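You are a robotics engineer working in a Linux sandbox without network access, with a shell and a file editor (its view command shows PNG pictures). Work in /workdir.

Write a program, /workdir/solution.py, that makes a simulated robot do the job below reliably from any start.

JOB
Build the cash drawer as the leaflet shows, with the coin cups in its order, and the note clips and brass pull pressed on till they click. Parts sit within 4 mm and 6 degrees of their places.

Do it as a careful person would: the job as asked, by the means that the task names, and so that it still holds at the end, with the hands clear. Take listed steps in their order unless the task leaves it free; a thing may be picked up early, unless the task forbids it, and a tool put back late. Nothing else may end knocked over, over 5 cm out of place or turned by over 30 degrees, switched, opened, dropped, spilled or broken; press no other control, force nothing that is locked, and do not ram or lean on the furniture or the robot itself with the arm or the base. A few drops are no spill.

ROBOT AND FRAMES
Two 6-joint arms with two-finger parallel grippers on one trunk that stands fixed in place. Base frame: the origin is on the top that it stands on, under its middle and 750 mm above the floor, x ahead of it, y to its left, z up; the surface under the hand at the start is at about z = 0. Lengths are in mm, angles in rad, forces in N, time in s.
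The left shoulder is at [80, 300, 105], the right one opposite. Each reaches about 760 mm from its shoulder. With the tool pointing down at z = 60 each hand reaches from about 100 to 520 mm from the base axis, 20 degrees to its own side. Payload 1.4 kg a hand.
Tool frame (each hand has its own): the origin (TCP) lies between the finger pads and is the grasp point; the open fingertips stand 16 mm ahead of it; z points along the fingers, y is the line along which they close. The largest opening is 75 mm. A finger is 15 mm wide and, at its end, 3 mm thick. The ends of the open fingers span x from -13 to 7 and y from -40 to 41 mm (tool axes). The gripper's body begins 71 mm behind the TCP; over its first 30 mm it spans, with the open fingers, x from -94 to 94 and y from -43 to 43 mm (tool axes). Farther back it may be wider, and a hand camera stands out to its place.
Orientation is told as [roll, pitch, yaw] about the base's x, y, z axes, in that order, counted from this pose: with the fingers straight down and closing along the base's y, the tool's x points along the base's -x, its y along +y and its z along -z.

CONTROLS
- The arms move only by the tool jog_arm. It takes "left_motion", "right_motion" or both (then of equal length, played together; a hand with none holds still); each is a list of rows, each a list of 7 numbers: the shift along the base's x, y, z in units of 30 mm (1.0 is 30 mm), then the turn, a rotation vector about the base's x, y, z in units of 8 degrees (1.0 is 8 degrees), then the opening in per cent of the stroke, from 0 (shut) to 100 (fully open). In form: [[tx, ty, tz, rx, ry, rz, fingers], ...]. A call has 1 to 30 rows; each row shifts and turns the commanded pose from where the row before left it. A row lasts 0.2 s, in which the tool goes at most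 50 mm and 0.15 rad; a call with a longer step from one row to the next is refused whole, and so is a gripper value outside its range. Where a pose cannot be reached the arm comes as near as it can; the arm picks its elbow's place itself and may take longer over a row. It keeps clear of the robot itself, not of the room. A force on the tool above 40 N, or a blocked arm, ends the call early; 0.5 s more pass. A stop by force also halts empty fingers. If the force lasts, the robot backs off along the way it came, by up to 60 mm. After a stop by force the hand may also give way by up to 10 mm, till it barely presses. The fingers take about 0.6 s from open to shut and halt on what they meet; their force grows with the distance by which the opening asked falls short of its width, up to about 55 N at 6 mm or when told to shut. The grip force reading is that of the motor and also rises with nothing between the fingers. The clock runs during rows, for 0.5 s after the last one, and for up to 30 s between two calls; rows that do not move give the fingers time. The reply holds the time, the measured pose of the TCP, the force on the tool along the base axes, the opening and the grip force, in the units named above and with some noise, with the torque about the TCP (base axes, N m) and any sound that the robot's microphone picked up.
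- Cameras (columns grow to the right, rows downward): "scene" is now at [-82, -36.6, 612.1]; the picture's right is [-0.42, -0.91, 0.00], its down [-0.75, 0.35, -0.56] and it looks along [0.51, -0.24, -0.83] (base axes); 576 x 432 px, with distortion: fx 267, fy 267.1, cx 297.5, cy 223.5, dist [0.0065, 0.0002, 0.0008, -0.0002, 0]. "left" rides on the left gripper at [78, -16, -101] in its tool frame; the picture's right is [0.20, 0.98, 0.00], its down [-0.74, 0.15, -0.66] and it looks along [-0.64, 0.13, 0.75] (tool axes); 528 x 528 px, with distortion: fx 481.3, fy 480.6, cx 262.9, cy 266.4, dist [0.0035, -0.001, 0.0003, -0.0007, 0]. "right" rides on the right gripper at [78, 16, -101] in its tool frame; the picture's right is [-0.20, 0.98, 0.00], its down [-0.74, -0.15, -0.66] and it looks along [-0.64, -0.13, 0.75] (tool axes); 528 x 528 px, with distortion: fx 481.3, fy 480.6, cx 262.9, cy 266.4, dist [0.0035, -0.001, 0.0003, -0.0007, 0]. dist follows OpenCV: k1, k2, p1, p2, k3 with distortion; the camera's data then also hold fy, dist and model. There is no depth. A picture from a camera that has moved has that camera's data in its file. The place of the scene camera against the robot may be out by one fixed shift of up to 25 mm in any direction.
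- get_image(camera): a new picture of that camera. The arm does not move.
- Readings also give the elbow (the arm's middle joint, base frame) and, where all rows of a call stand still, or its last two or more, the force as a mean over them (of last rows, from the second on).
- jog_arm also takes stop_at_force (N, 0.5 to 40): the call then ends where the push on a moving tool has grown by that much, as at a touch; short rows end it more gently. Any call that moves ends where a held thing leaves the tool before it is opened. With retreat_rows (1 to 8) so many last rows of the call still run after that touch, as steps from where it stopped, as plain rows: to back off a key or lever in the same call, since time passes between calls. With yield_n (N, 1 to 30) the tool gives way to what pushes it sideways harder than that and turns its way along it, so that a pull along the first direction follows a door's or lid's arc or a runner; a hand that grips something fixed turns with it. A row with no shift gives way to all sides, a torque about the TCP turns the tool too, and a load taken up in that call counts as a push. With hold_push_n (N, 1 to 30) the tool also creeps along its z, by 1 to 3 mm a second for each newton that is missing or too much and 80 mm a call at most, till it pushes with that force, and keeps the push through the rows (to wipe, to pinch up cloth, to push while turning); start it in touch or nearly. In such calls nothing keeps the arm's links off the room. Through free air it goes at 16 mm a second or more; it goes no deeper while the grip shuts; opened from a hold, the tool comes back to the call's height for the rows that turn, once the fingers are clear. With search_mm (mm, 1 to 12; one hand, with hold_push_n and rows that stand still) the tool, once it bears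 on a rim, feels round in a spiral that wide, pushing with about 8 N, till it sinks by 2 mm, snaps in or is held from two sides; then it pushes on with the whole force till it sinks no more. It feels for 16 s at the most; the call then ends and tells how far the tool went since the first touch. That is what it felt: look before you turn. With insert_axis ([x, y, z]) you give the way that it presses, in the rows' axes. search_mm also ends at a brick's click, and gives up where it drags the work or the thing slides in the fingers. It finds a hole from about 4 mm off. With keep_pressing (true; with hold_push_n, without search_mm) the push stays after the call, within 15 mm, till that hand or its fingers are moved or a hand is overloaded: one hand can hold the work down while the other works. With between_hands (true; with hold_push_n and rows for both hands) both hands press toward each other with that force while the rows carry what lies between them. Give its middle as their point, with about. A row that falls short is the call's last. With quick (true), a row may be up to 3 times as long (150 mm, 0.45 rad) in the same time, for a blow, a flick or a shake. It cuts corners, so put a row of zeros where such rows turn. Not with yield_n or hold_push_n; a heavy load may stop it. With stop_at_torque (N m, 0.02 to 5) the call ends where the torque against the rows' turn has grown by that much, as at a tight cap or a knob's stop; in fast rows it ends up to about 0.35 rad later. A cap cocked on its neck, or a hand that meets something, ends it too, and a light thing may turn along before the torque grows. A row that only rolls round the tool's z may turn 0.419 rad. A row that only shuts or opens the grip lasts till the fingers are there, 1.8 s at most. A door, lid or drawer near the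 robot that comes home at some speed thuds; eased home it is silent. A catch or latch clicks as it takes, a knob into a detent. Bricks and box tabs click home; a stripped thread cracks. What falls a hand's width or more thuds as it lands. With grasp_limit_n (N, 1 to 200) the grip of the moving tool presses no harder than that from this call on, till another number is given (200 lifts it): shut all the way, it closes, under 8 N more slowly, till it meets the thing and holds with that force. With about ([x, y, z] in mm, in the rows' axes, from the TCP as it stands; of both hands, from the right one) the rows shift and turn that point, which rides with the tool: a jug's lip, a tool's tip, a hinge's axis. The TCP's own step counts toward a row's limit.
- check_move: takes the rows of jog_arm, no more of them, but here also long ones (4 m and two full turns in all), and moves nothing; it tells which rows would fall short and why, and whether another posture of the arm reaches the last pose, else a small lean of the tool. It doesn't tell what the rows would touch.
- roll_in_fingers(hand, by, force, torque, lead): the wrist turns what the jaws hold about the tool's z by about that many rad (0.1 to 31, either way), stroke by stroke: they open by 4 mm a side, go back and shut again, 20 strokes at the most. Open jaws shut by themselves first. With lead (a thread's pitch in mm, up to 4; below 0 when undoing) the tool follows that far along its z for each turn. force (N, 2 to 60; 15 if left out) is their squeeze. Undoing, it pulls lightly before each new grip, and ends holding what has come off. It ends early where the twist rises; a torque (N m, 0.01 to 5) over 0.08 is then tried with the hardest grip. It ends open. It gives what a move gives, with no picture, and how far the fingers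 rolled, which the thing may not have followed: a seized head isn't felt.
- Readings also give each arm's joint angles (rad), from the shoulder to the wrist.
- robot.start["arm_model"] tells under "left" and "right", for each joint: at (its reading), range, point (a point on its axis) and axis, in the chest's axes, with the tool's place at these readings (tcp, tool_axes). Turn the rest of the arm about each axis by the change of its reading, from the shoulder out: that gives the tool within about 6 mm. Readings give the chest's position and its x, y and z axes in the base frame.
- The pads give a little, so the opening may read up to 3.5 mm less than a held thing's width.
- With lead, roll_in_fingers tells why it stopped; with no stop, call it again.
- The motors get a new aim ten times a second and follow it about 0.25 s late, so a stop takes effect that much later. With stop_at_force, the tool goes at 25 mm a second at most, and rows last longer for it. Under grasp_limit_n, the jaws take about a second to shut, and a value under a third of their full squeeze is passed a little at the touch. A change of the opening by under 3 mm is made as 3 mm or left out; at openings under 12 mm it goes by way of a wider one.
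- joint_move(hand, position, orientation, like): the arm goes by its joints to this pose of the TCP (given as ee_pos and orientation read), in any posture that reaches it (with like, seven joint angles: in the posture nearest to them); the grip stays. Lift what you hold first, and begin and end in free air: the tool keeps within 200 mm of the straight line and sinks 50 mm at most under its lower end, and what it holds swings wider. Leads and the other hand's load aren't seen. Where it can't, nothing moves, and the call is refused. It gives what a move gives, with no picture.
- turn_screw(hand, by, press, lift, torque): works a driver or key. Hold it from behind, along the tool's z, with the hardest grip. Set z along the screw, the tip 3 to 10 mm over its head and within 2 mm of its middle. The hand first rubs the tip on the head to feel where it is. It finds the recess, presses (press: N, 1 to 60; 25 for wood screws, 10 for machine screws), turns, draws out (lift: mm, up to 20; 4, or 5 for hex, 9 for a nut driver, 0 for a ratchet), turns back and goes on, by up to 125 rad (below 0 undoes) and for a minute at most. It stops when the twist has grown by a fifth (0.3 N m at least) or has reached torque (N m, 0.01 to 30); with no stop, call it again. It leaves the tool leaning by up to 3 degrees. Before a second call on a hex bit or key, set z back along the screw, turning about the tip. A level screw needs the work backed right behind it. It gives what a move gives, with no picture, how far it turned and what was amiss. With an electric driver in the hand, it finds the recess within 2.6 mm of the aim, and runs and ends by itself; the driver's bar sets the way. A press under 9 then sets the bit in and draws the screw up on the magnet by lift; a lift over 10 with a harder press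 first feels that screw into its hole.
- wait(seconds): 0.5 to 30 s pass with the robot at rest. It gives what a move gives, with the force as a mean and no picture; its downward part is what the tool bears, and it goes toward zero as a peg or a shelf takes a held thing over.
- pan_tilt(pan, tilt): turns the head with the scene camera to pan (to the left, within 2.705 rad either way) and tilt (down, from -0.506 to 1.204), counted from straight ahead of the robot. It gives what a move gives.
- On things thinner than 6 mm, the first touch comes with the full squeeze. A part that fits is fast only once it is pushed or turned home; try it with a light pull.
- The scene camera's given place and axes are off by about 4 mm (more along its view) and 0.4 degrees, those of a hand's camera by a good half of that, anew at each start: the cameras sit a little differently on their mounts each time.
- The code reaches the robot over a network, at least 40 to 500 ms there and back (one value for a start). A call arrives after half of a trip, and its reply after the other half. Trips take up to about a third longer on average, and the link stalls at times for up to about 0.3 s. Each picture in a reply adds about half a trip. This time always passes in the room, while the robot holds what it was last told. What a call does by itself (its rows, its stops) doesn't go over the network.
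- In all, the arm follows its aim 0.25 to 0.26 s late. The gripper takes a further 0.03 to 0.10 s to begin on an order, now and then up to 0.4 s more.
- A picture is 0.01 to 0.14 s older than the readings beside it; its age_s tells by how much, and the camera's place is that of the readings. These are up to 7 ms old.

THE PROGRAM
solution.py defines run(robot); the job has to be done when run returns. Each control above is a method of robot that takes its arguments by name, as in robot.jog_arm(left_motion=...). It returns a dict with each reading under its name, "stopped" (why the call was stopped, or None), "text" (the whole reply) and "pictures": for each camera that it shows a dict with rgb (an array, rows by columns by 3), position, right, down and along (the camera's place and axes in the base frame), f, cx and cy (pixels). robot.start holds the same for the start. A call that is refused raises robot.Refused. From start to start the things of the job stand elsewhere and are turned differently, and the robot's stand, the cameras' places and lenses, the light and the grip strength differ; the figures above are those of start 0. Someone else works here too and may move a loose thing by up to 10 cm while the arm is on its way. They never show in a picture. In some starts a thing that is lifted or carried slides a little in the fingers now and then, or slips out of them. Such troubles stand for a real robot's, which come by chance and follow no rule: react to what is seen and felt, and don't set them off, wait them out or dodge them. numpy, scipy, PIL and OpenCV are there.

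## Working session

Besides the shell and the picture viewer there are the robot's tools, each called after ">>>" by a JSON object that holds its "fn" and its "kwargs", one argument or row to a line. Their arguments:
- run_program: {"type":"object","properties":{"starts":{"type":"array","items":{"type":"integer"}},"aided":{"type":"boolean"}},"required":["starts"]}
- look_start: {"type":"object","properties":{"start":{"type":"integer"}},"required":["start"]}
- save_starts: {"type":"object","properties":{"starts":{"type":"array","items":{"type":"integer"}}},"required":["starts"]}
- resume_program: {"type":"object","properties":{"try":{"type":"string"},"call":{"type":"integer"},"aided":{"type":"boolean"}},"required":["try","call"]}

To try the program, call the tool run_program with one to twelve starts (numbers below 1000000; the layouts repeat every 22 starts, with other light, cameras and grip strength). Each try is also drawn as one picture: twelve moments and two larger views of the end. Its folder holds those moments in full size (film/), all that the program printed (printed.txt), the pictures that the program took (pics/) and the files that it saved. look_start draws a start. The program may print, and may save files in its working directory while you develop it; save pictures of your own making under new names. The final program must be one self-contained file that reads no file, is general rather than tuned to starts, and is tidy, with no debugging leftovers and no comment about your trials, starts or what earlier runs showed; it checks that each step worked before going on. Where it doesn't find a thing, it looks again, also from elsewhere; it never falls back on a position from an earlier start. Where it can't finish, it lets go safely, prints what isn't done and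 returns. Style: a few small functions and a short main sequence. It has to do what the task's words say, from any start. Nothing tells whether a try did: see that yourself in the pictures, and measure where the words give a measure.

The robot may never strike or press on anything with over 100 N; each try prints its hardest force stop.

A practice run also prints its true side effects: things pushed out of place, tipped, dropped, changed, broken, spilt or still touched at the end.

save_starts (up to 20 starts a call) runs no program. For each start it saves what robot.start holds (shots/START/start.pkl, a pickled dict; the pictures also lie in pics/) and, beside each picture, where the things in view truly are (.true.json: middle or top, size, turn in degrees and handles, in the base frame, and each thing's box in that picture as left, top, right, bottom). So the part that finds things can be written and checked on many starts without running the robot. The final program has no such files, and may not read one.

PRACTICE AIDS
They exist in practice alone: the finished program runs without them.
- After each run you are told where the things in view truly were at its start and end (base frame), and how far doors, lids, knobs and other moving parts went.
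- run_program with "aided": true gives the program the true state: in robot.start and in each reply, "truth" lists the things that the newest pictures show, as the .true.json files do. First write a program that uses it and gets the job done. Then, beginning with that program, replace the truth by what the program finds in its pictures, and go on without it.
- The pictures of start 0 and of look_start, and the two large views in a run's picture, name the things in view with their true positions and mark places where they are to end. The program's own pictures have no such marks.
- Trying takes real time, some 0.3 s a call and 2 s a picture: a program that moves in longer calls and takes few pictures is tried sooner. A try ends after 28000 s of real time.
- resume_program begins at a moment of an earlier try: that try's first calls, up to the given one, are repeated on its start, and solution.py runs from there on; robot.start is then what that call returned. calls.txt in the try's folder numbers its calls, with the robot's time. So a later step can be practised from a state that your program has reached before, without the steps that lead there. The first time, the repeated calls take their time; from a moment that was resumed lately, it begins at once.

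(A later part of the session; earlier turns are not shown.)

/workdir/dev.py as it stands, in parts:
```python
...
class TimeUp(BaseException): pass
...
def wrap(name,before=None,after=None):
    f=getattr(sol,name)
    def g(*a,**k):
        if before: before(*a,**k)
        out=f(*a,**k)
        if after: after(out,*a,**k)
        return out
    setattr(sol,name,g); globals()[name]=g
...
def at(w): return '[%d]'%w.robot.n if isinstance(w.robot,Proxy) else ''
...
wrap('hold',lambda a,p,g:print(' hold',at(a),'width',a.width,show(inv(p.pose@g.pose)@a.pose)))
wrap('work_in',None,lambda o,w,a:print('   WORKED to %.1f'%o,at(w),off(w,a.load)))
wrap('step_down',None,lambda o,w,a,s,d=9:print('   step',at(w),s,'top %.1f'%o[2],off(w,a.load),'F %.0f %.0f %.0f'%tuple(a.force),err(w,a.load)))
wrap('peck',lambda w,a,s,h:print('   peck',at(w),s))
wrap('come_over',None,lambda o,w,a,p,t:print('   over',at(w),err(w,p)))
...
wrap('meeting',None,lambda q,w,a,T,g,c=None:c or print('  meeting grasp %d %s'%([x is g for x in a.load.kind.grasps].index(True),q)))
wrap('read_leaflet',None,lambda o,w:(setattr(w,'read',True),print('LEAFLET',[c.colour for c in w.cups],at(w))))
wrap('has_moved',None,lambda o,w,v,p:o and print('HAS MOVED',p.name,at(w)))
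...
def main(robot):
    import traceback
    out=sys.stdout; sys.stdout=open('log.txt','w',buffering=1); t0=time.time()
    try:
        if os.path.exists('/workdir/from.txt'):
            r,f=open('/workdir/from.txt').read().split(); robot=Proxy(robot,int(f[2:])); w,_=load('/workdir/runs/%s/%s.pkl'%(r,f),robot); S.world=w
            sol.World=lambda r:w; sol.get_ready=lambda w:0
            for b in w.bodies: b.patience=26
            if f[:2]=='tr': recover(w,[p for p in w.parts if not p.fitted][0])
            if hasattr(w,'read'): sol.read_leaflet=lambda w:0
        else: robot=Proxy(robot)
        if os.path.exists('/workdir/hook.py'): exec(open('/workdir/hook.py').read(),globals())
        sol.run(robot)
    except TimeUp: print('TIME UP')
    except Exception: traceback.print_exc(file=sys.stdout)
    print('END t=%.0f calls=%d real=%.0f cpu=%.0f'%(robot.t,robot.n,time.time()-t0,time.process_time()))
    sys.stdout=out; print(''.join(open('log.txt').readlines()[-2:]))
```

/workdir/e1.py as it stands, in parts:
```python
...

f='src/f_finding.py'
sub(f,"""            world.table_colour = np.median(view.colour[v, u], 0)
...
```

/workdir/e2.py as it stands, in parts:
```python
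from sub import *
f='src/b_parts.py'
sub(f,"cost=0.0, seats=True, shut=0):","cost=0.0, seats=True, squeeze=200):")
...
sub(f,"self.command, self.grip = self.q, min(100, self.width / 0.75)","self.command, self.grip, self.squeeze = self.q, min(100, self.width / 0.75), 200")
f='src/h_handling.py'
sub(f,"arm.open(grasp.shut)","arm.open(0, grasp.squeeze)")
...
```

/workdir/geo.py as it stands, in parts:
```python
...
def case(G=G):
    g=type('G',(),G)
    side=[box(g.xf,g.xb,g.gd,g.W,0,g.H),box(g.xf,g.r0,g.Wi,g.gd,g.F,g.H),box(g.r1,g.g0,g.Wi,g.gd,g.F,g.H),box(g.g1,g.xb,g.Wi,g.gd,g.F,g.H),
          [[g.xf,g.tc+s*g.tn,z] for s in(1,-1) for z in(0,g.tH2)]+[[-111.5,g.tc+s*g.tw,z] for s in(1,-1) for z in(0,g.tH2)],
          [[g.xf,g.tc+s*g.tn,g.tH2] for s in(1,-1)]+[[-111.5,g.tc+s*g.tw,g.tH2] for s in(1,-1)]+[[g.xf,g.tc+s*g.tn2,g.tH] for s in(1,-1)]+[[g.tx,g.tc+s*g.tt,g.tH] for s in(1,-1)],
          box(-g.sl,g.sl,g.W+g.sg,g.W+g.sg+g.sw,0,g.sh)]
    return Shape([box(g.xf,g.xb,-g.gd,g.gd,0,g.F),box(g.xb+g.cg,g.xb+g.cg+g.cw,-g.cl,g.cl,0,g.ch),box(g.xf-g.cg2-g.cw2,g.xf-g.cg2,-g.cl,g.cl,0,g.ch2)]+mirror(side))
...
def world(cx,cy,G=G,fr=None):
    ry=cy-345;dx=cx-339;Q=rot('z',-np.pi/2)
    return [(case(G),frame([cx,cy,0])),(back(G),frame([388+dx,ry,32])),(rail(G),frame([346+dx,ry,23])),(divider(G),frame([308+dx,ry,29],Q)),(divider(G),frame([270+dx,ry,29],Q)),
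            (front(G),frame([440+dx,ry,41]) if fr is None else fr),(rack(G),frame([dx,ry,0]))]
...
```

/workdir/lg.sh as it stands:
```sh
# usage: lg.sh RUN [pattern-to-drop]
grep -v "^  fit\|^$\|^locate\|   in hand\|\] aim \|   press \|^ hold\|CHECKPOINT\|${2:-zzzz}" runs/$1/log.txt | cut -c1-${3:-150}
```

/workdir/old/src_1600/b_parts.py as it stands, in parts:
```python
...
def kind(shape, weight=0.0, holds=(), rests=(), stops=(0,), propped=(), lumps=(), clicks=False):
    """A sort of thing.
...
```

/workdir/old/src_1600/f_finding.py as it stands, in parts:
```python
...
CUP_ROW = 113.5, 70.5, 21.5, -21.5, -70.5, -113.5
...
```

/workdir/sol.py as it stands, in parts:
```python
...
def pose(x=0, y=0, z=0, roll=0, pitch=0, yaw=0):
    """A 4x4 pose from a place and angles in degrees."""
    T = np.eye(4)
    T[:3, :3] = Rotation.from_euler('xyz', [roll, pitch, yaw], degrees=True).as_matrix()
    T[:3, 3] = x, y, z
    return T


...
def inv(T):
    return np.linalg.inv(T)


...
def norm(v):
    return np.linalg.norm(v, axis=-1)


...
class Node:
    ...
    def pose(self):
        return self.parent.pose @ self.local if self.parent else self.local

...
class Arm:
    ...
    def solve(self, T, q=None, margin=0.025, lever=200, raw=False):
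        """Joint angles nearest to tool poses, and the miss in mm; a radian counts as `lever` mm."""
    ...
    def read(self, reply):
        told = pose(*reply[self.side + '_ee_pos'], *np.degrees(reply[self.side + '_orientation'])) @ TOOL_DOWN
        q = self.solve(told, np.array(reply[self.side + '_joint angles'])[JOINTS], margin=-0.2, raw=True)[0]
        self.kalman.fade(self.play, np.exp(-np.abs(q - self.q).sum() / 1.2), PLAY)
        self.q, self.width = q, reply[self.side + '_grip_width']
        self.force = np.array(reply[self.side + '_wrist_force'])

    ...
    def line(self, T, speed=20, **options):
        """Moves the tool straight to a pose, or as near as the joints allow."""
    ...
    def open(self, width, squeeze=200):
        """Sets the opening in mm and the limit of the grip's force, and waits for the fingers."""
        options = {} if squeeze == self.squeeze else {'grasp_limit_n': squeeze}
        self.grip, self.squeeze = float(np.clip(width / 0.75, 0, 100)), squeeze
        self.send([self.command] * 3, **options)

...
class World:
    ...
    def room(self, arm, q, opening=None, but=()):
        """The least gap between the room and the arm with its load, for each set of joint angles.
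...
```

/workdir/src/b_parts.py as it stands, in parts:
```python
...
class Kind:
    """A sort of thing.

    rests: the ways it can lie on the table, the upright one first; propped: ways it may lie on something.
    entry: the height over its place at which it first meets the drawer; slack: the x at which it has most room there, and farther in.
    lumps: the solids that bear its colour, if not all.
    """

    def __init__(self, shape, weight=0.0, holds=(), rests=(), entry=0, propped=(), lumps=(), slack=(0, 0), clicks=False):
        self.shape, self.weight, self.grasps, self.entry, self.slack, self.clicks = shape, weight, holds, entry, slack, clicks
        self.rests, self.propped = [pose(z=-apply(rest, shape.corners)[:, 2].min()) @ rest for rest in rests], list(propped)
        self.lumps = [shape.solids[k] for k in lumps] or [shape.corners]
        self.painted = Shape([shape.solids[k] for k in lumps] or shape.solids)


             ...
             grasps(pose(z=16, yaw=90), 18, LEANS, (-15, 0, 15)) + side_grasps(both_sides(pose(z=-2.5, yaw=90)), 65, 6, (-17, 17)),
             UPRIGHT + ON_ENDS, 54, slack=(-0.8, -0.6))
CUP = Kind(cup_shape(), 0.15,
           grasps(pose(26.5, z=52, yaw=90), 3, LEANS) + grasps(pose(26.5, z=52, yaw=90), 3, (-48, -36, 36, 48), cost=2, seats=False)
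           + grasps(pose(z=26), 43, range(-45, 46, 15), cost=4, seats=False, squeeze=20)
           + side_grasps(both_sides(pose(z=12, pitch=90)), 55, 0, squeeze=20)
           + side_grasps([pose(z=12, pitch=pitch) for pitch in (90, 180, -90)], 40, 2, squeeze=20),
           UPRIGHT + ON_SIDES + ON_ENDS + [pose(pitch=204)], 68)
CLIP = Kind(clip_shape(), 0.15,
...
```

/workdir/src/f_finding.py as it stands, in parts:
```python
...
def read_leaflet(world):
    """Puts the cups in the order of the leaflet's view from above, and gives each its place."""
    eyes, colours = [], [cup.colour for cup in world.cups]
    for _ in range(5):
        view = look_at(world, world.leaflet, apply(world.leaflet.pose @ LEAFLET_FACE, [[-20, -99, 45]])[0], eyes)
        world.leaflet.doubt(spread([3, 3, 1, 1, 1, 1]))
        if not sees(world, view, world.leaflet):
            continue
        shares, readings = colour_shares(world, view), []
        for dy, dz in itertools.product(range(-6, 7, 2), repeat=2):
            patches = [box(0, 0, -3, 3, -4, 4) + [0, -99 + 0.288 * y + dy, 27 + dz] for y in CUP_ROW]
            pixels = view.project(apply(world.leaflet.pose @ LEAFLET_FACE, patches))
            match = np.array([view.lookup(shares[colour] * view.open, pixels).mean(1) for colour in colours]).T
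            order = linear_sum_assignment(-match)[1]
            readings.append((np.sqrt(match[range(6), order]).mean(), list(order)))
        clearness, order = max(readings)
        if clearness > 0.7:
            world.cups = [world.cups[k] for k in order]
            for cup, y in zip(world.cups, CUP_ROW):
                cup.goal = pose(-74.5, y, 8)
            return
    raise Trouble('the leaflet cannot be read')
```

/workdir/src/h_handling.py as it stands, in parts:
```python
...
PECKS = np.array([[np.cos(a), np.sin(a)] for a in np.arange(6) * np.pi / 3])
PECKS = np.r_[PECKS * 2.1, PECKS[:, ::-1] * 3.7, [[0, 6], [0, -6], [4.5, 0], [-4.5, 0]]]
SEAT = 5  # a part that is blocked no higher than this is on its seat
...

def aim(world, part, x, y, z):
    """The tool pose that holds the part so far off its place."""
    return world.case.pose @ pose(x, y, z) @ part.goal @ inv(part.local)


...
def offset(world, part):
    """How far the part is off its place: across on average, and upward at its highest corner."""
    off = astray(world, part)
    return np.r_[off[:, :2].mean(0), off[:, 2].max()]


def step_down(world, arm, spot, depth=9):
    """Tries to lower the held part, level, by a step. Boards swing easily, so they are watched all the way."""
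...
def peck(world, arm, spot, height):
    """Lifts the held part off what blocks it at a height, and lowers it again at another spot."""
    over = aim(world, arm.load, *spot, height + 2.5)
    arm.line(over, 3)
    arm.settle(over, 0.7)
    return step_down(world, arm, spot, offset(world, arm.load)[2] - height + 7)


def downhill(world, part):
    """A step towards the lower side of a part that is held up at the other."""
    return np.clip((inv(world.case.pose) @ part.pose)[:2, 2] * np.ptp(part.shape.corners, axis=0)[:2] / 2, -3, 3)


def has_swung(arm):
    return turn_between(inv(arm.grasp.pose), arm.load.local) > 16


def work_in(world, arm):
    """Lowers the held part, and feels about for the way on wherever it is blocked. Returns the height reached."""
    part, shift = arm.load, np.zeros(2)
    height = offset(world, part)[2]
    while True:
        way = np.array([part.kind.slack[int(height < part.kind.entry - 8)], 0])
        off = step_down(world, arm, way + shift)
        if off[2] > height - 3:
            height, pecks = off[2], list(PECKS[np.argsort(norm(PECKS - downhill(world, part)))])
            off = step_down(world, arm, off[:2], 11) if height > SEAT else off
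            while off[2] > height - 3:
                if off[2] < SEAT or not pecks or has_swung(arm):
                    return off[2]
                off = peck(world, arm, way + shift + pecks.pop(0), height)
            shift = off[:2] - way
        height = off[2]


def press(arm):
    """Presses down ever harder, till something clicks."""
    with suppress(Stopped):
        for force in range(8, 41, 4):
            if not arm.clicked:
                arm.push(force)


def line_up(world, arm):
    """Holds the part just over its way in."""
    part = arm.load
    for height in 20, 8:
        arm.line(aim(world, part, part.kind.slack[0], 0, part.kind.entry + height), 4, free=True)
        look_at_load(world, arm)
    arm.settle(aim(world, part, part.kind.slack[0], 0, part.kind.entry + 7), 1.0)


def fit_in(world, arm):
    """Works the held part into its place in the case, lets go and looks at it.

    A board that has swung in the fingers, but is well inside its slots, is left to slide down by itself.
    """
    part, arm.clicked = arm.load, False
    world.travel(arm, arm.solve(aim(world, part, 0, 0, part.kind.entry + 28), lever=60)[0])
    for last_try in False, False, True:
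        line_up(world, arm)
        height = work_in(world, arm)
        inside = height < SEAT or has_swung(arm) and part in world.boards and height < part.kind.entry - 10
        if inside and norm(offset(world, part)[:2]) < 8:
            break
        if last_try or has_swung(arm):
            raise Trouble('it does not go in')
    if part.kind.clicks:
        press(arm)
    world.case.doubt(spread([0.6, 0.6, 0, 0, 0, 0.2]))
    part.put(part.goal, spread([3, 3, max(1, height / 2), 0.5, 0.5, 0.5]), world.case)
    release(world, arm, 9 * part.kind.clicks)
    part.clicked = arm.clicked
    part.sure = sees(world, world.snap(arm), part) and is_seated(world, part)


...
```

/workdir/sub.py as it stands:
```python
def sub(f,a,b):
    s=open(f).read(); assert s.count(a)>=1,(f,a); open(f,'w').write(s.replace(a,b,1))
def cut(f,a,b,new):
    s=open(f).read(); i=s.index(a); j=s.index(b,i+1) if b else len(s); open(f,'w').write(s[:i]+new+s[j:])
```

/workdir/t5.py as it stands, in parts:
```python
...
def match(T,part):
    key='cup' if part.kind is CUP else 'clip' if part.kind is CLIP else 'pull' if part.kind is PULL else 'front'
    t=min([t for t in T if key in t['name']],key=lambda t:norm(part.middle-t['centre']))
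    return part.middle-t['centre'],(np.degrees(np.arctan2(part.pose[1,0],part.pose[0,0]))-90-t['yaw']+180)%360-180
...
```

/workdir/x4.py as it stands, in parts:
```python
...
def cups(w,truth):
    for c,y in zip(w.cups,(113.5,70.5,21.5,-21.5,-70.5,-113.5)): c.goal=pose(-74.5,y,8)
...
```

View /workdir/tmp/a.png

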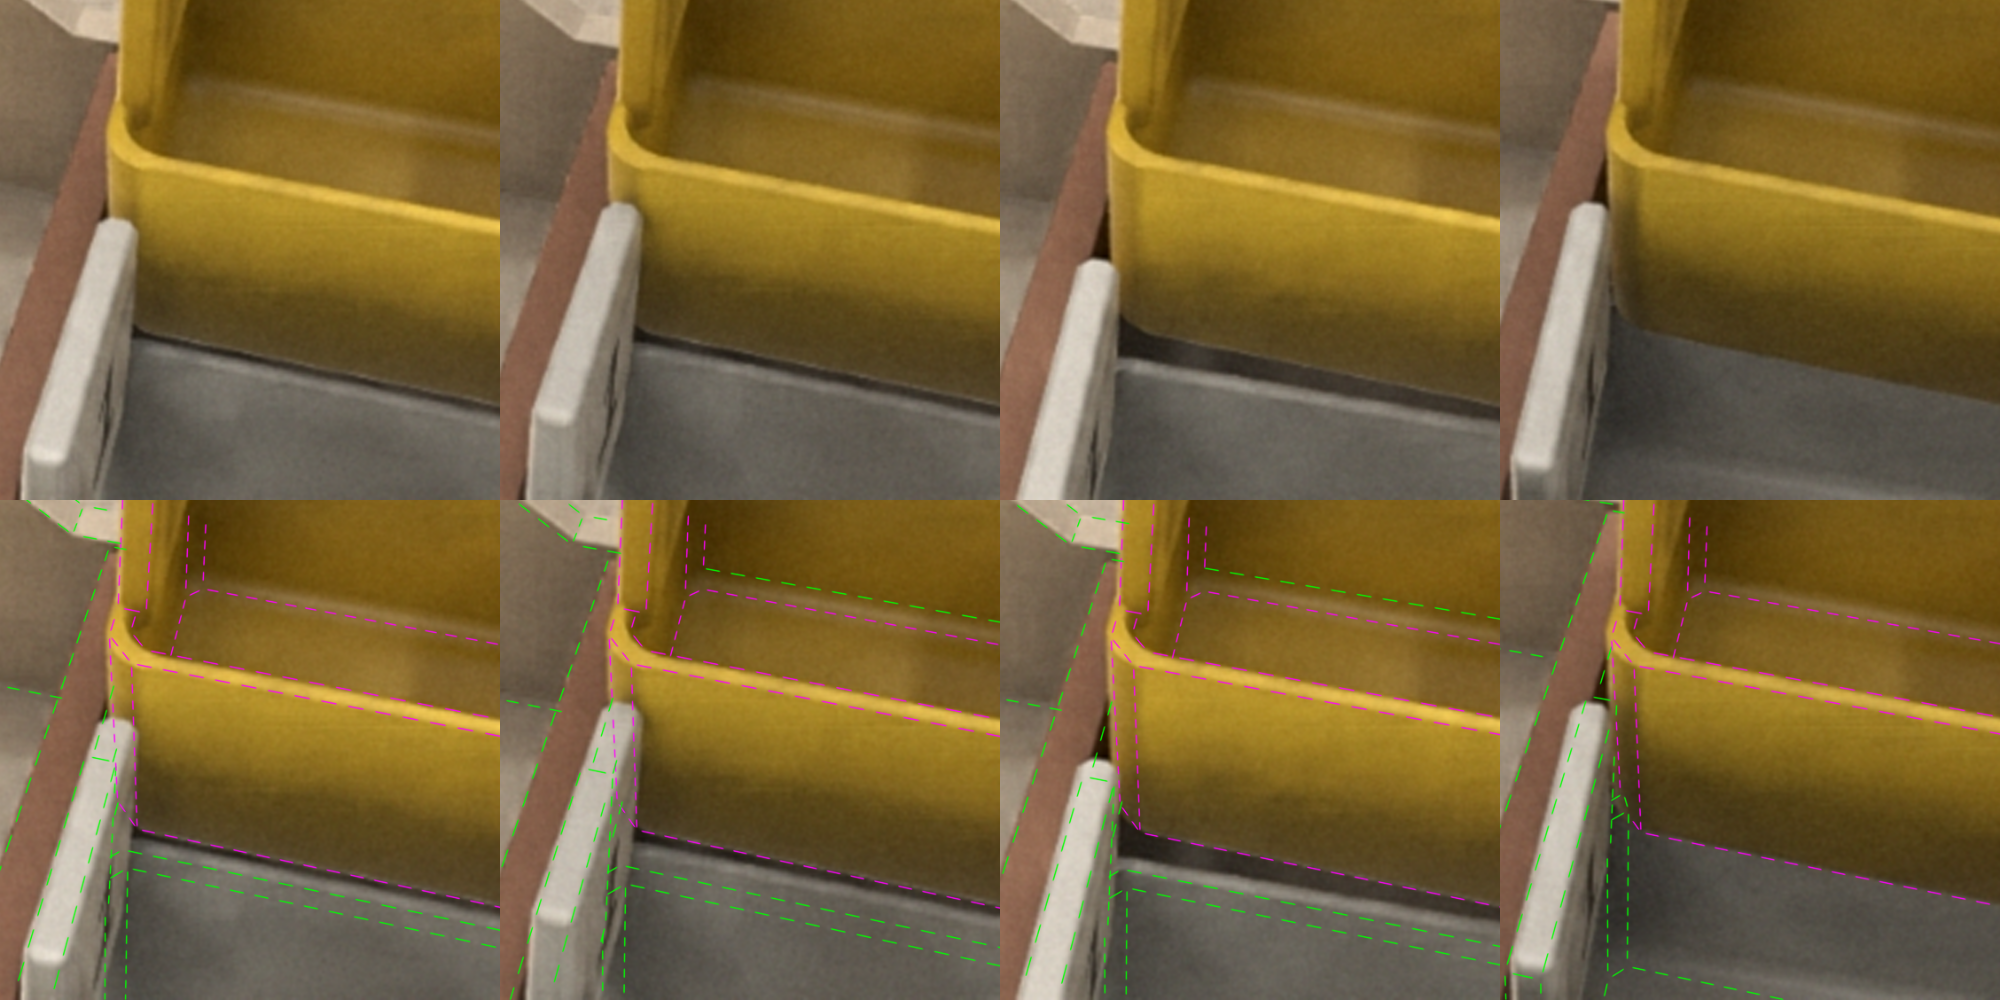

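```bash
cd /workdir; cat > fr.py <<'E'
import re,glob,numpy as np,cv2,sys
rows=[]
for f in sorted(glob.glob('runs/0[2-9]*/log.txt')):
    steps=[];on=False
    for l in open(f):
        if l.startswith('LEG'): on='oak' in l; steps=[]
        m=re.match(r'   step \[(\d+)\] \[.*?\] top (\S+) \((\S+) (\S+) (\S+) \| (\S+) (\S+) (\S+)\)',l)
        if m and on: steps.append([float(x) for x in m.groups()])
        if on and l.startswith(' PLACED') and steps:
            s=np.array(steps); k=len(s)
            while k and s[k-1,1]<51: k-=1
            ins=s[k:]; ins=ins[(ins[:,1]<45)&(ins[:,1]>15)]
            if not len(ins) or ins[:,2].mean()<-4: continue
            ref=ins.mean(0); print(f[5:17],'ref %.1f %.1f yaw %.2f'%(ref[2],ref[3],ref[7]),'n',k, 'first', s[0,[1,2,3,7]])
            for r in s[:k+1]:
                if 44<r[1]<57: rows.append([r[2]-ref[2]-35*np.radians(r[6]),r[3]-ref[3],r[7]-ref[7],r[1],r[4]])
im=np.full((800,800,3),255,np.uint8)
for g in range(-8,9): cv2.line(im,(400+g*50,0),(400+g*50,800),(200,200,200) if g else 0); cv2.line(im,(0,400+g*50),(800,400+g*50),(200,200,200) if g else 0)
for x,y,yaw,top,mid in rows:
    c=(0,170,0) if top<51 else (0,165,255) if mid<52.3 else (0,0,255); d=abs(np.radians(yaw))*141
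    cv2.line(im,(int(400+(x-d)*50),int(400-y*50)),(int(400+(x+d)*50),int(400-y*50)),c,1); cv2.circle(im,(int(400+x*50),int(400-y*50)),4,c,-1)
cv2.imwrite('tmp/a.png',im)
E
python fr.py
```

```text
035_start23/ ref -0.4 0.4 yaw -0.09 n 6 first [57.   -0.3   0.7  -0.43]
035_start24/ ref -1.5 0.3 yaw -0.02 n 1 first [ 5.27e+01 -1.30e+00  4.00e-01 -1.00e-02]
035_start28/ ref -0.4 0.9 yaw 0.20 n 0 first [50.8  -0.8   0.5  -0.14]
035_start30/ ref -0.5 1.1 yaw 0.09 n 1 first [52.6  -0.8   1.    0.24]
035_start33/ ref -1.1 0.9 yaw -0.00 n 1 first [52.3  -0.5   0.7   0.07]
035_start36/ ref -0.9 1.3 yaw -0.15 n 4 first [ 5.65e+01 -2.00e-01  8.00e-01 -4.00e-02]
035_start4/l ref -0.9 0.5 yaw 0.11 n 1 first [53.2  -0.9   0.6  -0.18]
038_start25/ ref -0.9 0.4 yaw 0.16 n 0 first [50.7  -0.8   0.3   0.07]
038_start44/ ref -0.5 0.3 yaw 0.03 n 19 first [53.4  -0.7   0.3  -0.25]
038_start51/ ref -0.6 0.0 yaw 0.05 n 19 first [54.8  -0.6   0.6  -0.22]
038_start53/ ref -0.6 0.8 yaw 0.11 n 4 first [54.7  -0.3  -0.5  -0.07]
038_start54/ ref -0.4 0.5 yaw 0.11 n 1 first [51.7  -0.8   0.3   0.08]
038_start57/ ref -0.4 0.8 yaw 0.25 n 1 first [53.2  -1.    0.   -0.07]
038_start59/ ref -0.9 0.6 yaw 0.13 n 1 first [51.9  -1.    0.5   0.06]
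038_start60/ ref -0.5 0.6 yaw 0.09 n 1 first [ 5.19e+01 -1.00e+00  5.00e-01 -4.00e-02]
038_start61/ ref -0.6 0.7 yaw 0.14 n 1 first [ 5.18e+01 -7.00e-01  1.10e+00 -5.00e-02]
038_start63/ ref -0.9 1.4 yaw -0.02 n 9 first [51.7  0.5  1.3  0.4]
038_start64/ ref -0.9 0.6 yaw 0.13 n 1 first [51.9  -0.5   1.    0.39]
```

View /workdir/tmp/a.png

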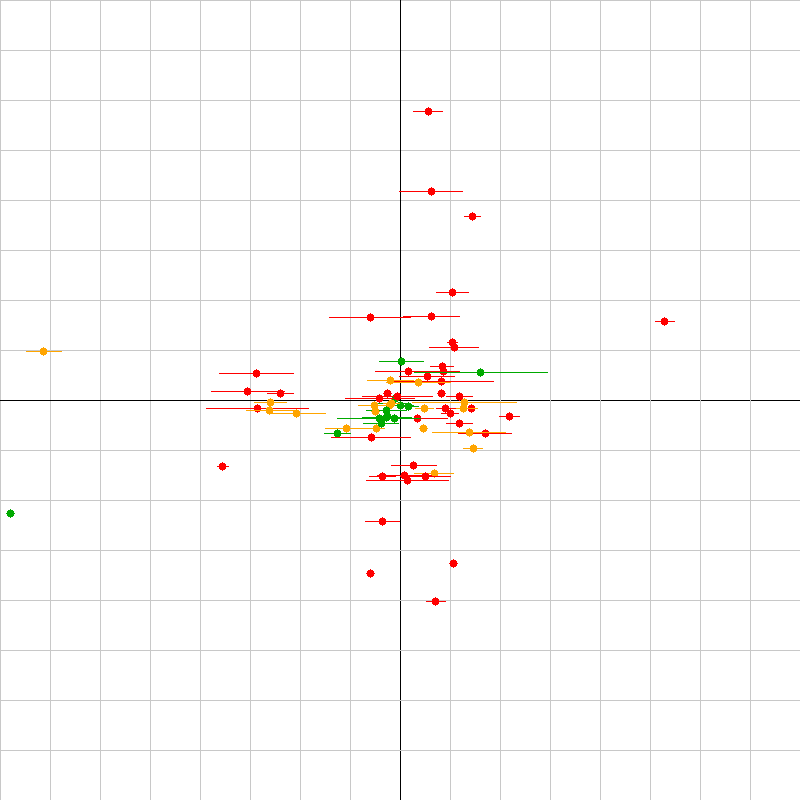

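```bash
cd /workdir; cat > e3.py <<'E'
from sub import *
B,H,F='src/b_parts.py','src/h_handling.py','src/f_finding.py'
sub(B,'''    lumps: the solids that bear its colour, if not all.
''','''    lumps: the solids that bear its colour, if not all; stride: how far apart to feel for its way in.
''')
sub(B,'slack=(0, 0), clicks=False):\n','slack=(0, 0), stride=2.1, clicks=False):\n')
sub(B,'''        self.shape, self.weight, self.grasps, self.entry, self.slack, self.clicks = shape, weight, holds, entry, slack, clicks
''','''        self.shape, self.weight, self.grasps = shape, weight, holds
        self.entry, self.slack, self.stride, self.clicks = entry, slack, stride, clicks
''')
sub(B,'slack=(-0.8, -0.6))','slack=(-1.3, -0.6), stride=0.9)')
sub(B,'[pose(pitch=204)], 68)','[pose(pitch=204)], 68, slack=(0.3, -0.6))')
sub(H,'PECKS = np.r_[PECKS * 2.1, PECKS[:, ::-1] * 3.7, [[0, 6], [0, -6], [4.5, 0], [-4.5, 0]]]','PECKS = np.r_[PECKS, PECKS[:, ::-1] * 1.75, [[0, 2.8], [0, -2.8], [2.1, 0], [-2.1, 0]]]')
sub(H,'''def aim(world, part, x, y, z):
    """The tool pose that holds the part so far off its place."""
    return world.case.pose @ pose(x, y, z) @ part.goal @ inv(part.local)''','''def aim(world, part, x, y, z, roll=0):
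    """The tool pose that holds the part so far off its place."""
    return world.case.pose @ part.goal @ pose(x, y, z, roll) @ inv(part.local)''')
cut(H,'def work_in','def press','''def work_in(world, arm, until=-np.inf):
    """Lowers the held part, and feels about for the way on wherever it is blocked. Returns the height reached."""
    part, shift = arm.load, np.zeros(2)
    height = offset(world, part)[2]
    while height > until:
        way = np.array([part.kind.slack[int(height < part.kind.entry - 8)], 0])
        off, shift = step_down(world, arm, way + shift), shift * 0.6
        if off[2] > height - 3:
            pecks = PECKS * part.kind.stride
            height, pecks = off[2], list(pecks[np.argsort(norm(pecks - downhill(world, part)))])
            off = step_down(world, arm, off[:2], 11) if height > SEAT else off
            while off[2] > height - 3:
                if off[2] < SEAT or not pecks or has_swung(arm):
                    return off[2]
                off = peck(world, arm, way + shift + pecks.pop(0), height)
            shift = off[:2] - way
        height = off[2]
    return height


def wedge_in(world, arm):
    """Dips one bottom edge of a held cup beside its neighbour, if it has one, and shoves that aside with it."""
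    part = arm.load
    side = sum(np.sign(gap) for gap in [cup.goal[1, 3] - part.goal[1, 3] for cup in world.cups if cup.fitted] if abs(gap) < 45)
    if not side or work_in(world, arm, 52) > 52:
        return
    for roll in 12, 8:
        steps = (-4, 42, roll), (-4, 29, roll), (4, 29, roll), (2, 21, 0)
        tools = np.array([aim(world, part, CUP.slack[1], side * y, z, -side * lean) for y, z, lean in steps])
        q, miss = arm.solve(tools, arm.q)
        if miss.max() < 1 and world.room(arm, q, but=[part]).min() > 2:
            for tool in tools:
                arm.line(tool, 3)
            return


''')
sub(H,'''        line_up(world, arm)
        height''','''        line_up(world, arm)
        if part.kind is CUP:
            wedge_in(world, arm)
        height''')
sub(H,'norm(offset(world, part)[:2]) < 8:','norm(offset(world, part)[:2]) < 6:')
sub(F,'''            world.cups = [world.cups[k] for k in order]
            for cup, y in zip(world.cups, CUP_ROW):
                cup.goal = pose(-74.5, y, 8)
            return
''','''            for k, y in zip(order, CUP_ROW):
                world.cups[k].goal = pose(-74.5, y, 8)
            return world.cups.sort(key=lambda cup: -abs(cup.goal[1, 3]))
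''')
sub(F,'''"""Puts the cups in the order of the leaflet's view from above, and gives each its place."""''','''"""Gives each cup its place in the leaflet's view from above, and puts the outer ones first in line."""''')
sub('dev.py',"lambda o,w,a:print('   WORKED to","lambda o,w,a,u=0:print('   WORKED to")
sub('dev.py',"[c.colour for c in w.cups]","[c.colour for c in sorted(w.cups,key=lambda c:-c.goal[1,3])]")
sub('dev.py',"wrap('peck',","wrap('wedge_in',None,lambda o,w,a:print('   wedged',at(w),off(w,a.load),'F %.0f %.0f %.0f'%tuple(a.force)))\nwrap('peck',")
sub('dev.py',"r,f=open('/workdir/from.txt').read().split();","r,f=[l.split() for l in open('/workdir/from.txt') if l.split()[0].split('start')[1]==os.getcwd().split('start')[1].split('_')[0]][0];")
E
python e3.py; python build.py; python -c "import dev"; ls runs | tail -20; ls runs/038_start60/ck* runs/038_start59/ck*; sh lg.sh 035_start40 | grep -n -A60 "slipped\|RECOVER" | head -90
```

```text
035_start28
035_start30
035_start33
035_start34
035_start36
035_start4
035_start40
036_start3
037_start3
038_start25
038_start44
038_start51
038_start53
038_start54
038_start57
038_start59
038_start60
038_start61
038_start63
038_start64
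runs/038_start59/ck0099.pkl
runs/038_start59/ck0145.pkl
runs/038_start59/ck0186.pkl
runs/038_start59/ck0248.pkl
runs/038_start59/ck0287.pkl
runs/038_start59/ck0327.pkl
runs/038_start59/ck0366.pkl
runs/038_start59/ck1110.pkl
runs/038_start59/ck1147.pkl
runs/038_start59/ck1187.pkl
runs/038_start59/ck1248.pkl
runs/038_start59/ck1283.pkl
runs/038_start59/ck1320.pkl
runs/038_start59/ck1356.pkl
runs/038_start59/ck1417.pkl
runs/038_start59/ck1453.pkl
runs/038_start60/ck0097.pkl
runs/038_start60/ck0146.pkl
runs/038_start60/ck0188.pkl
runs/038_start60/ck0231.pkl
runs/038_start60/ck0271.pkl
runs/038_start60/ck0313.pkl
runs/038_start60/ck0356.pkl
runs/038_start60/ck0924.pkl
runs/038_start60/ck0974.pkl
runs/038_start60/ck1012.pkl
runs/038_start60/ck1073.pkl
runs/038_start60/ck1110.pkl
runs/038_start60/ck1166.pkl
runs/038_start60/ck1198.pkl
runs/038_start60/ck1259.pkl
runs/038_start60/ck1296.pkl
135:RECOVER [386] [('left', 75.0, False), ('right', 0.0, True)]
136-FOLLOW FAILED from [-0.9   0.34  1.41  1.43  1.59  0.63] to [-0.9   0.34  1.41  1.43  1.59  0.63] at [-0.9   0.34  1.41  1.43  1.59  0.63] cmd [-0.9  
137- NOT CONFIRMED divider [395]
138-find divider [395]
139- examine [ 272.92 -559.87   45.  ] [395]
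140-  weigh 397 0.58/43 score 71 rival 71 (345.6 -805.6 28.7 | -0.23 -3.06 -173.61) 
141-  weigh 399 0.56/83 score 15 rival 14 (359.6 -876.0 17.5 | -58.49 2.52 -1.35) 
142-  weigh 401 0.69/93 score 28 rival 23 (355.6 -883.6 23.6 | -100.76 -10.20 168.19) 
143-  weigh 403 0.67/61 score 27 rival 15 (349.4 -744.0 27.5 | 0.27 -4.49 -175.96) 
144-  weigh 405 0.56/98 score 64 rival 57 (357.0 -777.3 27.6 | 6.68 5.20 -170.13) 
145-  weigh 407 0.63/57 score 56 rival 52 (462.1 -797.0 24.1 | -5.13 0.19 -175.70) 
146-FOUND divider [407] (356.5 -743.6 28.9 | -5.76 -0.75 179.26)
147-LOCATED divider [407] (356.5 -743.6 28.9 | -5.76 -0.75 179.26)
148-LEG divider  right grasp 26 tilt 24 skew 0 -> (160.0 110.0 23.0 | 0.00 0.00 -7.56) 3s
149-divider: the fingers shut to 0.0 mm
150:RECOVER [420] [('left', 75.0, False), ('right', 0.0, False)]
151- NOT CONFIRMED divider [428]
152-find divider [428]
153- examine [ 356.13 -743.65   28.88] [428]
154-  weigh 430 0.48/105 score -18 rival -23 (357.0 -737.0 18.9 | -4.44 2.31 -178.15) 
155-  weigh 432 0.40/96 score -21 rival -39 (357.3 -732.9 27.5 | -9.13 3.82 -178.24) 
156- examine [ 429.64 -778.69   15.  ] [436]
157-  weigh 438 0.38/77 score -11 rival -20 (360.9 -734.8 28.2 | -10.66 -3.50 178.97) 
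158-  weigh 440 0.66/75 score 50 rival 44 (437.6 -810.2 24.6 | 9.10 -2.47 173.40) 
159-  weigh 442 0.79/76 score 29 rival 26 (303.2 -744.8 25.6 | -19.13 0.56 -179.99) 
160-  weigh 444 0.65/86 score 22 rival 21 (304.3 -733.5 30.8 | -0.33 -2.03 -179.95) 
161- examine [ 519.91 -136.47   15.  ] [444]
162-  weigh 446 0.57/51 score 35 rival 32 (554.7 -51.6 6.6 | 94.55 -2.10 -98.82) 
163-  weigh 448 0.00/0 score 6 rival 6 (356.1 -743.6 28.9 | -6.81 -0.08 -179.84) 
164- examine [ 524.76 -105.5    15.  ] [448]
165-  weigh 450 0.43/90 score 48 rival 44 (560.4 -122.9 8.8 | 90.49 -1.68 -175.00) 
166-  weigh 452 0.49/59 score 26 rival 22 (553.8 -82.3 6.5 | -86.54 -4.66 -104.19) 
167-  weigh 457 0.57/43 score 3 rival 1 (364.6 -767.6 4.1 | 96.15 4.00 -6.19) 
168-  weigh 459 0.63/29 score 18 rival 18 (89.0 -818.1 25.4 | 5.86 1.06 -88.22) 
169-  weigh 465 0.58/7 score 11 rival 10 (-54.0 -781.0 23.3 | -0.33 -0.63 177.54) 
170-  weigh 467 0.63/11 score 18 rival 17 (31.8 -890.1 19.7 | 2.97 0.15 178.10) 
171-  weigh 472 0.67/6 score 4 rival 0 (-77.5 -639.4 2.2 | 89.70 -0.77 -100.37) 
172-  weigh 478 0.00/0 score 7 rival 6 (220.0 -730.6 23.0 | 0.00 0.00 -175.00) 
173-  weigh 480 0.00/0 score 7 rival 5 (-53.4 -416.6 23.0 | 0.00 0.00 180.00) 
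174-  weigh 482 0.63/14 score 21 rival 19 (589.9 -95.8 31.4 | 3.06 5.38 178.85) 
175-  weigh 488 0.63/39 score 21 rival 21 (-98.0 -109.0 29.2 | 3.51 2.24 -137.50) 
176-  weigh 491 0.76/77 score 17 rival 8 (432.2 -61.9 25.6 | -1.02 0.66 -179.98) 
177- examine [432.24 -61.9   25.58] [491]
178-  weigh 493 0.56/58 score 49 rival 48 (540.9 -93.7 4.3 | -87.44 1.81 -70.24) 
179-  weigh 495 0.00/0 score 6 rival 6 (356.1 -743.6 28.9 | -6.81 -0.08 -179.84) 
180-  weigh 503 0.53/33 score 10 rival 8 (393.7 271.9 22.0 | 4.55 0.59 -89.98) 
181-  weigh 505 0.56/78 score 20 rival 19 (403.4 282.3 32.0 | -6.55 4.75 86.01) 
182-divider: it is nowhere to be seen
183:RECOVER [519] [('left', 75.0, False), ('right', 75.0, False)]
184-find divider [523]
185- examine [514.82 -21.55  15.  ] [528]
186-  weigh 530 0.53/93 score 41 rival 38 (502.0 -94.9 20.1 | 2.96 -0.63 90.04) 
187-  weigh 532 0.41/49 score 40 rival 39 (544.9 -105.7 10.2 | 86.84 -3.83 119.80) 
188- examine [ 524.75 -115.89   15.  ] [532]
189-  weigh 534 0.54/54 score 41 rival 38 (583.8 -103.2 5.5 | 88.89 -0.52 -179.12) 
190- examine [266.59 197.93  15.  ] [536]
191-  weigh 544 0.56/42 score 44 rival 43 (499.3 -44.8 21.4 | 2.10 -0.62 -90.61) 
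192-  weigh 556 0.79/6 score 18 rival 18 (584.6 -123.9 8.7 | -89.27 0.09 178.48) 
193-  weigh 563 0.57/11 score 7 rival 6 (-154.2 -67.3 3.2 | 95.62 -1.40 -1.00) 
194-  weigh 571 0.50/46 score 45 rival 44 (518.5 -63.5 6.9 | -89.05 1.22 -89.64) 
195- examine [ 593.94 -161.59   19.53] [571]
196-  weigh 573 0.46/86 score 20 rival 16 (545.4 -135.5 27.7 | -8.99 -6.78 -6.25) 
197-  weigh 575 0.61/49 score 56 rival 51 (560.4 -83.8 14.1 | 88.13 5.20 -138.00) 
198-  weigh 577 0.50/52 score 5 rival 4 (424.0 280.3 16.1 | 95.85 -2.59 -90.55) 
199-  weigh 591 0.63/16 score 27 rival 27 (594.8 -138.3 7.6 | -92.85 3.25 -179.68) 
200-  weigh 593 0.51/62 score 14 rival 12 (398.9 184.2 33.6 | 5.42 0.50 -90.15) 
201-  weigh 599 0.61/5 score 8 rival 8 (-55.3 -426.5 23.4 | 0.62 -0.27 164.32) 
202-  weigh 609 0.61/23 score 25 rival 25 (249.7 -790.7 23.2 | 3.77 2.50 166.27) 
203-  weigh 616 0.68/9 score 5 rival 5 (-84.7 -633.6 2.9 | -91.47 -1.60 -88.81) 
204-  weigh 623 0.43/41 score 16 rival 7 (89.5 -807.1 23.0 | -0.01 -1.01 -40.70) 
205-  weigh 629 0.57/46 score 12 rival 10 (353.8 -756.2 7.5 | 92.53 -1.79 11.36) 
206- examine [ 303.76 -757.25   -0.78] [629]
207-divider: it is nowhere to be seen
208:RECOVER [633] [('left', 75.0, False), ('right', 75.0, False)]
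209-find divider [637]
210- examine [514.66 -21.52  15.  ] [641]
211-  weigh 643 0.51/92 score 35 rival 23 (498.5 -94.4 25.3 | -5.43 -0.69 -90.81) 
212-  weigh 645 0.48/62 score 40 rival 39 (548.2 -109.8 7.4 | 90.65 -2.71 125.57) 
213- examine [ 524.57 -115.86   15.  ] [645]
214-  weigh 647 0.55/86 score 52 rival 45 (501.2 -53.4 23.0 | -7.26 2.11 -88.03) 
215- examine [209.94 234.19  15.  ] [649]
216-  weigh 657 0.61/28 score 15 rival 15 (386.4 284.4 25.6 | -4.62 -3.24 93.17) 
217-  weigh 665 0.56/44 score 8 rival 6 (394.2 366.7 20.8 | -7.58 -1.64 -90.00) 
218-  weigh 668 0.78/10 score 7 rival 6 (577.7 -22.8 9.9 | 87.58 1.46 -178.94) 
219-  weigh 675 0.59/15 score 9 rival 9 (-231.6 -81.4 22.1 | 0.87 -1.94 168.10) 
220-  weigh 683 0.51/44 score 48 rival 44 (519.6 -64.1 3.2 | -87.94 -1.07 -90.37) 
221-  weigh 700 0.72/11 score 25 rival 24 (596.3 -139.0 7.3 | -89.68 3.99 178.09) 
222-  weigh 702 0.54/49 score 6 rival 5 (422.6 193.2 13.9 | 86.38 -0.65 90.04) 
223-  weigh 708 0.51/4 score 8 rival 8 (-116.9 -502.9 20.5 | -4.32 -0.33 -104.56) 
224-  weigh 718 0.67/15 score 26 rival 25 (237.4 -787.8 22.6 | -6.50 -1.16 -12.57) 
```

```bash
cd /workdir; printf "038_start60 ck0356\n038_start59 ck0366\n" > from.txt; cat > hook.py <<'E'
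_inst=sol.install
def install(w,parts):
    if parts is w.clips: raise TimeUp()
    return _inst(w,parts)
sol.install=install
E
head -3 runs/038_start60/calls.txt; sed -n '354,359p' runs/038_start60/calls.txt | cut -c1-150
```

```text
1 2.0 s jog_arm
2 4.2 s jog_arm
3 9.1 s jog_arm
354 746.2 s jog_arm
355 748.1 s jog_arm
356 748.4 s get_image
357 756.1 s jog_arm
358 757.0 s joint_move
359 758.2 s pan_tilt
```

>>> {"fn": "resume_program", "kwargs": {
  "try": "038_start60",
  "call": 356,
  "aided": true
}}

```text
start 60: the program ran to its end; ended at 758 s after 4 calls; force stops 0; side effects: none; picture: runs/039_start60/film.png
truly, at the start (base frame, mm): notched cross rail middle [346.0, -460.0, 23.0], turned -90.0 degrees; drawer divider middle [270.0, -460.0, 29.0], turned -90.0 degrees; drawer divider middle [308.0, -460.0, 29.0], turned -90.0 degrees; grooved back board middle [388.0, -460.0, 32.0], turned -90.0 degrees; oak drawer front middle [440.0, -460.0, 41.0], turned -90.0 degrees; coin cup middle [38.0, 132.0, 27.0], turned -76.0 degrees; coin cup middle [221.0, 215.0, 27.0], turned 36.0 degrees; coin cup middle [242.0, 125.0, 27.0], turned -4.0 degrees; coin cup middle [151.0, -46.0, 27.0], turned -59.0 degrees; coin cup middle [311.0, 173.0, 27.0], turned -89.0 degrees; coin cup middle [125.0, 108.0, 27.0], turned 24.0 degrees; note clip middle [426.0, 250.0, 34.0], turned -90.0 degrees; note clip middle [426.0, 200.0, 34.0], turned -90.0 degrees; note clip middle [426.0, 150.0, 34.0], turned -90.0 degrees; brass edge pull middle [409.0, 93.0, 23.0], turned -90.0 degrees; yellow plug middle [331.0, 300.0, 7.0], turned -90.0 degrees
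truly, at the end (base frame, mm): notched cross rail middle [298.0, -115.0, 25.0], turned -90.0 degrees; drawer divider middle [333.0, -162.0, 31.0], turned 0.0 degrees; drawer divider middle [334.0, -69.0, 31.0], turned 0.0 degrees; grooved back board middle [433.0, -116.0, 34.0], turned -90.0 degrees; oak drawer front middle [226.0, -114.0, 42.0], turned -90.0 degrees; coin cup middle [264.0, -2.0, 35.0], turned -90.0 degrees; coin cup middle [221.0, 215.0, 27.0], turned 36.0 degrees; coin cup middle [242.0, 125.0, 27.0], turned -4.0 degrees; coin cup middle [151.0, -46.0, 27.0], turned -59.0 degrees; coin cup middle [311.0, 173.0, 27.0], turned -89.0 degrees; coin cup middle [125.0, 108.0, 27.0], turned 24.0 degrees; note clip middle [426.0, 250.0, 34.0], turned -90.0 degrees; note clip middle [426.0, 200.0, 34.0], turned -90.0 degrees; note clip middle [426.0, 150.0, 34.0], turned -90.0 degrees; brass edge pull middle [409.0, 93.0, 23.0], turned -90.0 degrees; blue lead middle [238.0, 505.0, 3.0]
_pickle.PicklingError: Can't pickle <class 'sol.World'>: it's not the same object as sol.World
END t=757 calls=360 real=8 cpu=1
```

```bash
cd /workdir; python - <<'E'
from sub import *
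sub('dev.py',"sol.World=lambda r:w;","sol.World=lambda r:(setattr(sol,'World',World),w)[1];")
E
```

```text
(no output)
```

>>> {"fn": "resume_program", "kwargs": {
  "try": "038_start60",
  "call": 356,
  "aided": true
}}

```text
start 60: the program ran to its end; ended at 1334 s after 251 calls; force stops 0; side effects: none; picture: runs/040_start60/film.png
truly, at the start (base frame, mm): notched cross rail middle [346.0, -460.0, 23.0], turned -90.0 degrees; drawer divider middle [270.0, -460.0, 29.0], turned -90.0 degrees; drawer divider middle [308.0, -460.0, 29.0], turned -90.0 degrees; grooved back board middle [388.0, -460.0, 32.0], turned -90.0 degrees; oak drawer front middle [440.0, -460.0, 41.0], turned -90.0 degrees; coin cup middle [38.0, 132.0, 27.0], turned -76.0 degrees; coin cup middle [221.0, 215.0, 27.0], turned 36.0 degrees; coin cup middle [242.0, 125.0, 27.0], turned -4.0 degrees; coin cup middle [151.0, -46.0, 27.0], turned -59.0 degrees; coin cup middle [311.0, 173.0, 27.0], turned -89.0 degrees; coin cup middle [125.0, 108.0, 27.0], turned 24.0 degrees; note clip middle [426.0, 250.0, 34.0], turned -90.0 degrees; note clip middle [426.0, 200.0, 34.0], turned -90.0 degrees; note clip middle [426.0, 150.0, 34.0], turned -90.0 degrees; brass edge pull middle [409.0, 93.0, 23.0], turned -90.0 degrees; yellow plug middle [331.0, 300.0, 7.0], turned -90.0 degrees
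truly, at the end (base frame, mm): notched cross rail middle [298.0, -115.0, 25.0], turned -90.0 degrees; drawer divider middle [333.0, -161.0, 31.0], turned 0.0 degrees; drawer divider middle [334.0, -69.0, 31.0], turned 0.0 degrees; grooved back board middle [432.0, -116.0, 34.0], turned -90.0 degrees; oak drawer front middle [226.0, -114.0, 42.0], turned -90.0 degrees; coin cup middle [264.0, -1.0, 35.0], turned -90.0 degrees; coin cup middle [266.0, -42.0, 35.0], turned -90.0 degrees; coin cup middle [264.0, -93.0, 35.0], turned -90.0 degrees; coin cup middle [265.0, -137.0, 35.0], turned -90.0 degrees; coin cup middle [265.0, -184.0, 35.0], turned -90.0 degrees; coin cup middle [266.0, -226.0, 35.0], turned -91.0 degrees; note clip middle [426.0, 250.0, 34.0], turned -90.0 degrees; note clip middle [426.0, 200.0, 34.0], turned -90.0 degrees; note clip middle [426.0, 150.0, 34.0], turned -90.0 degrees; brass edge pull middle [409.0, 93.0, 23.0], turned -90.0 degrees; cash drawer case middle [340.0, -115.0, 30.0], turned -90.0 degrees
TIME UP
END t=1334 calls=607 real=886 cpu=70
```

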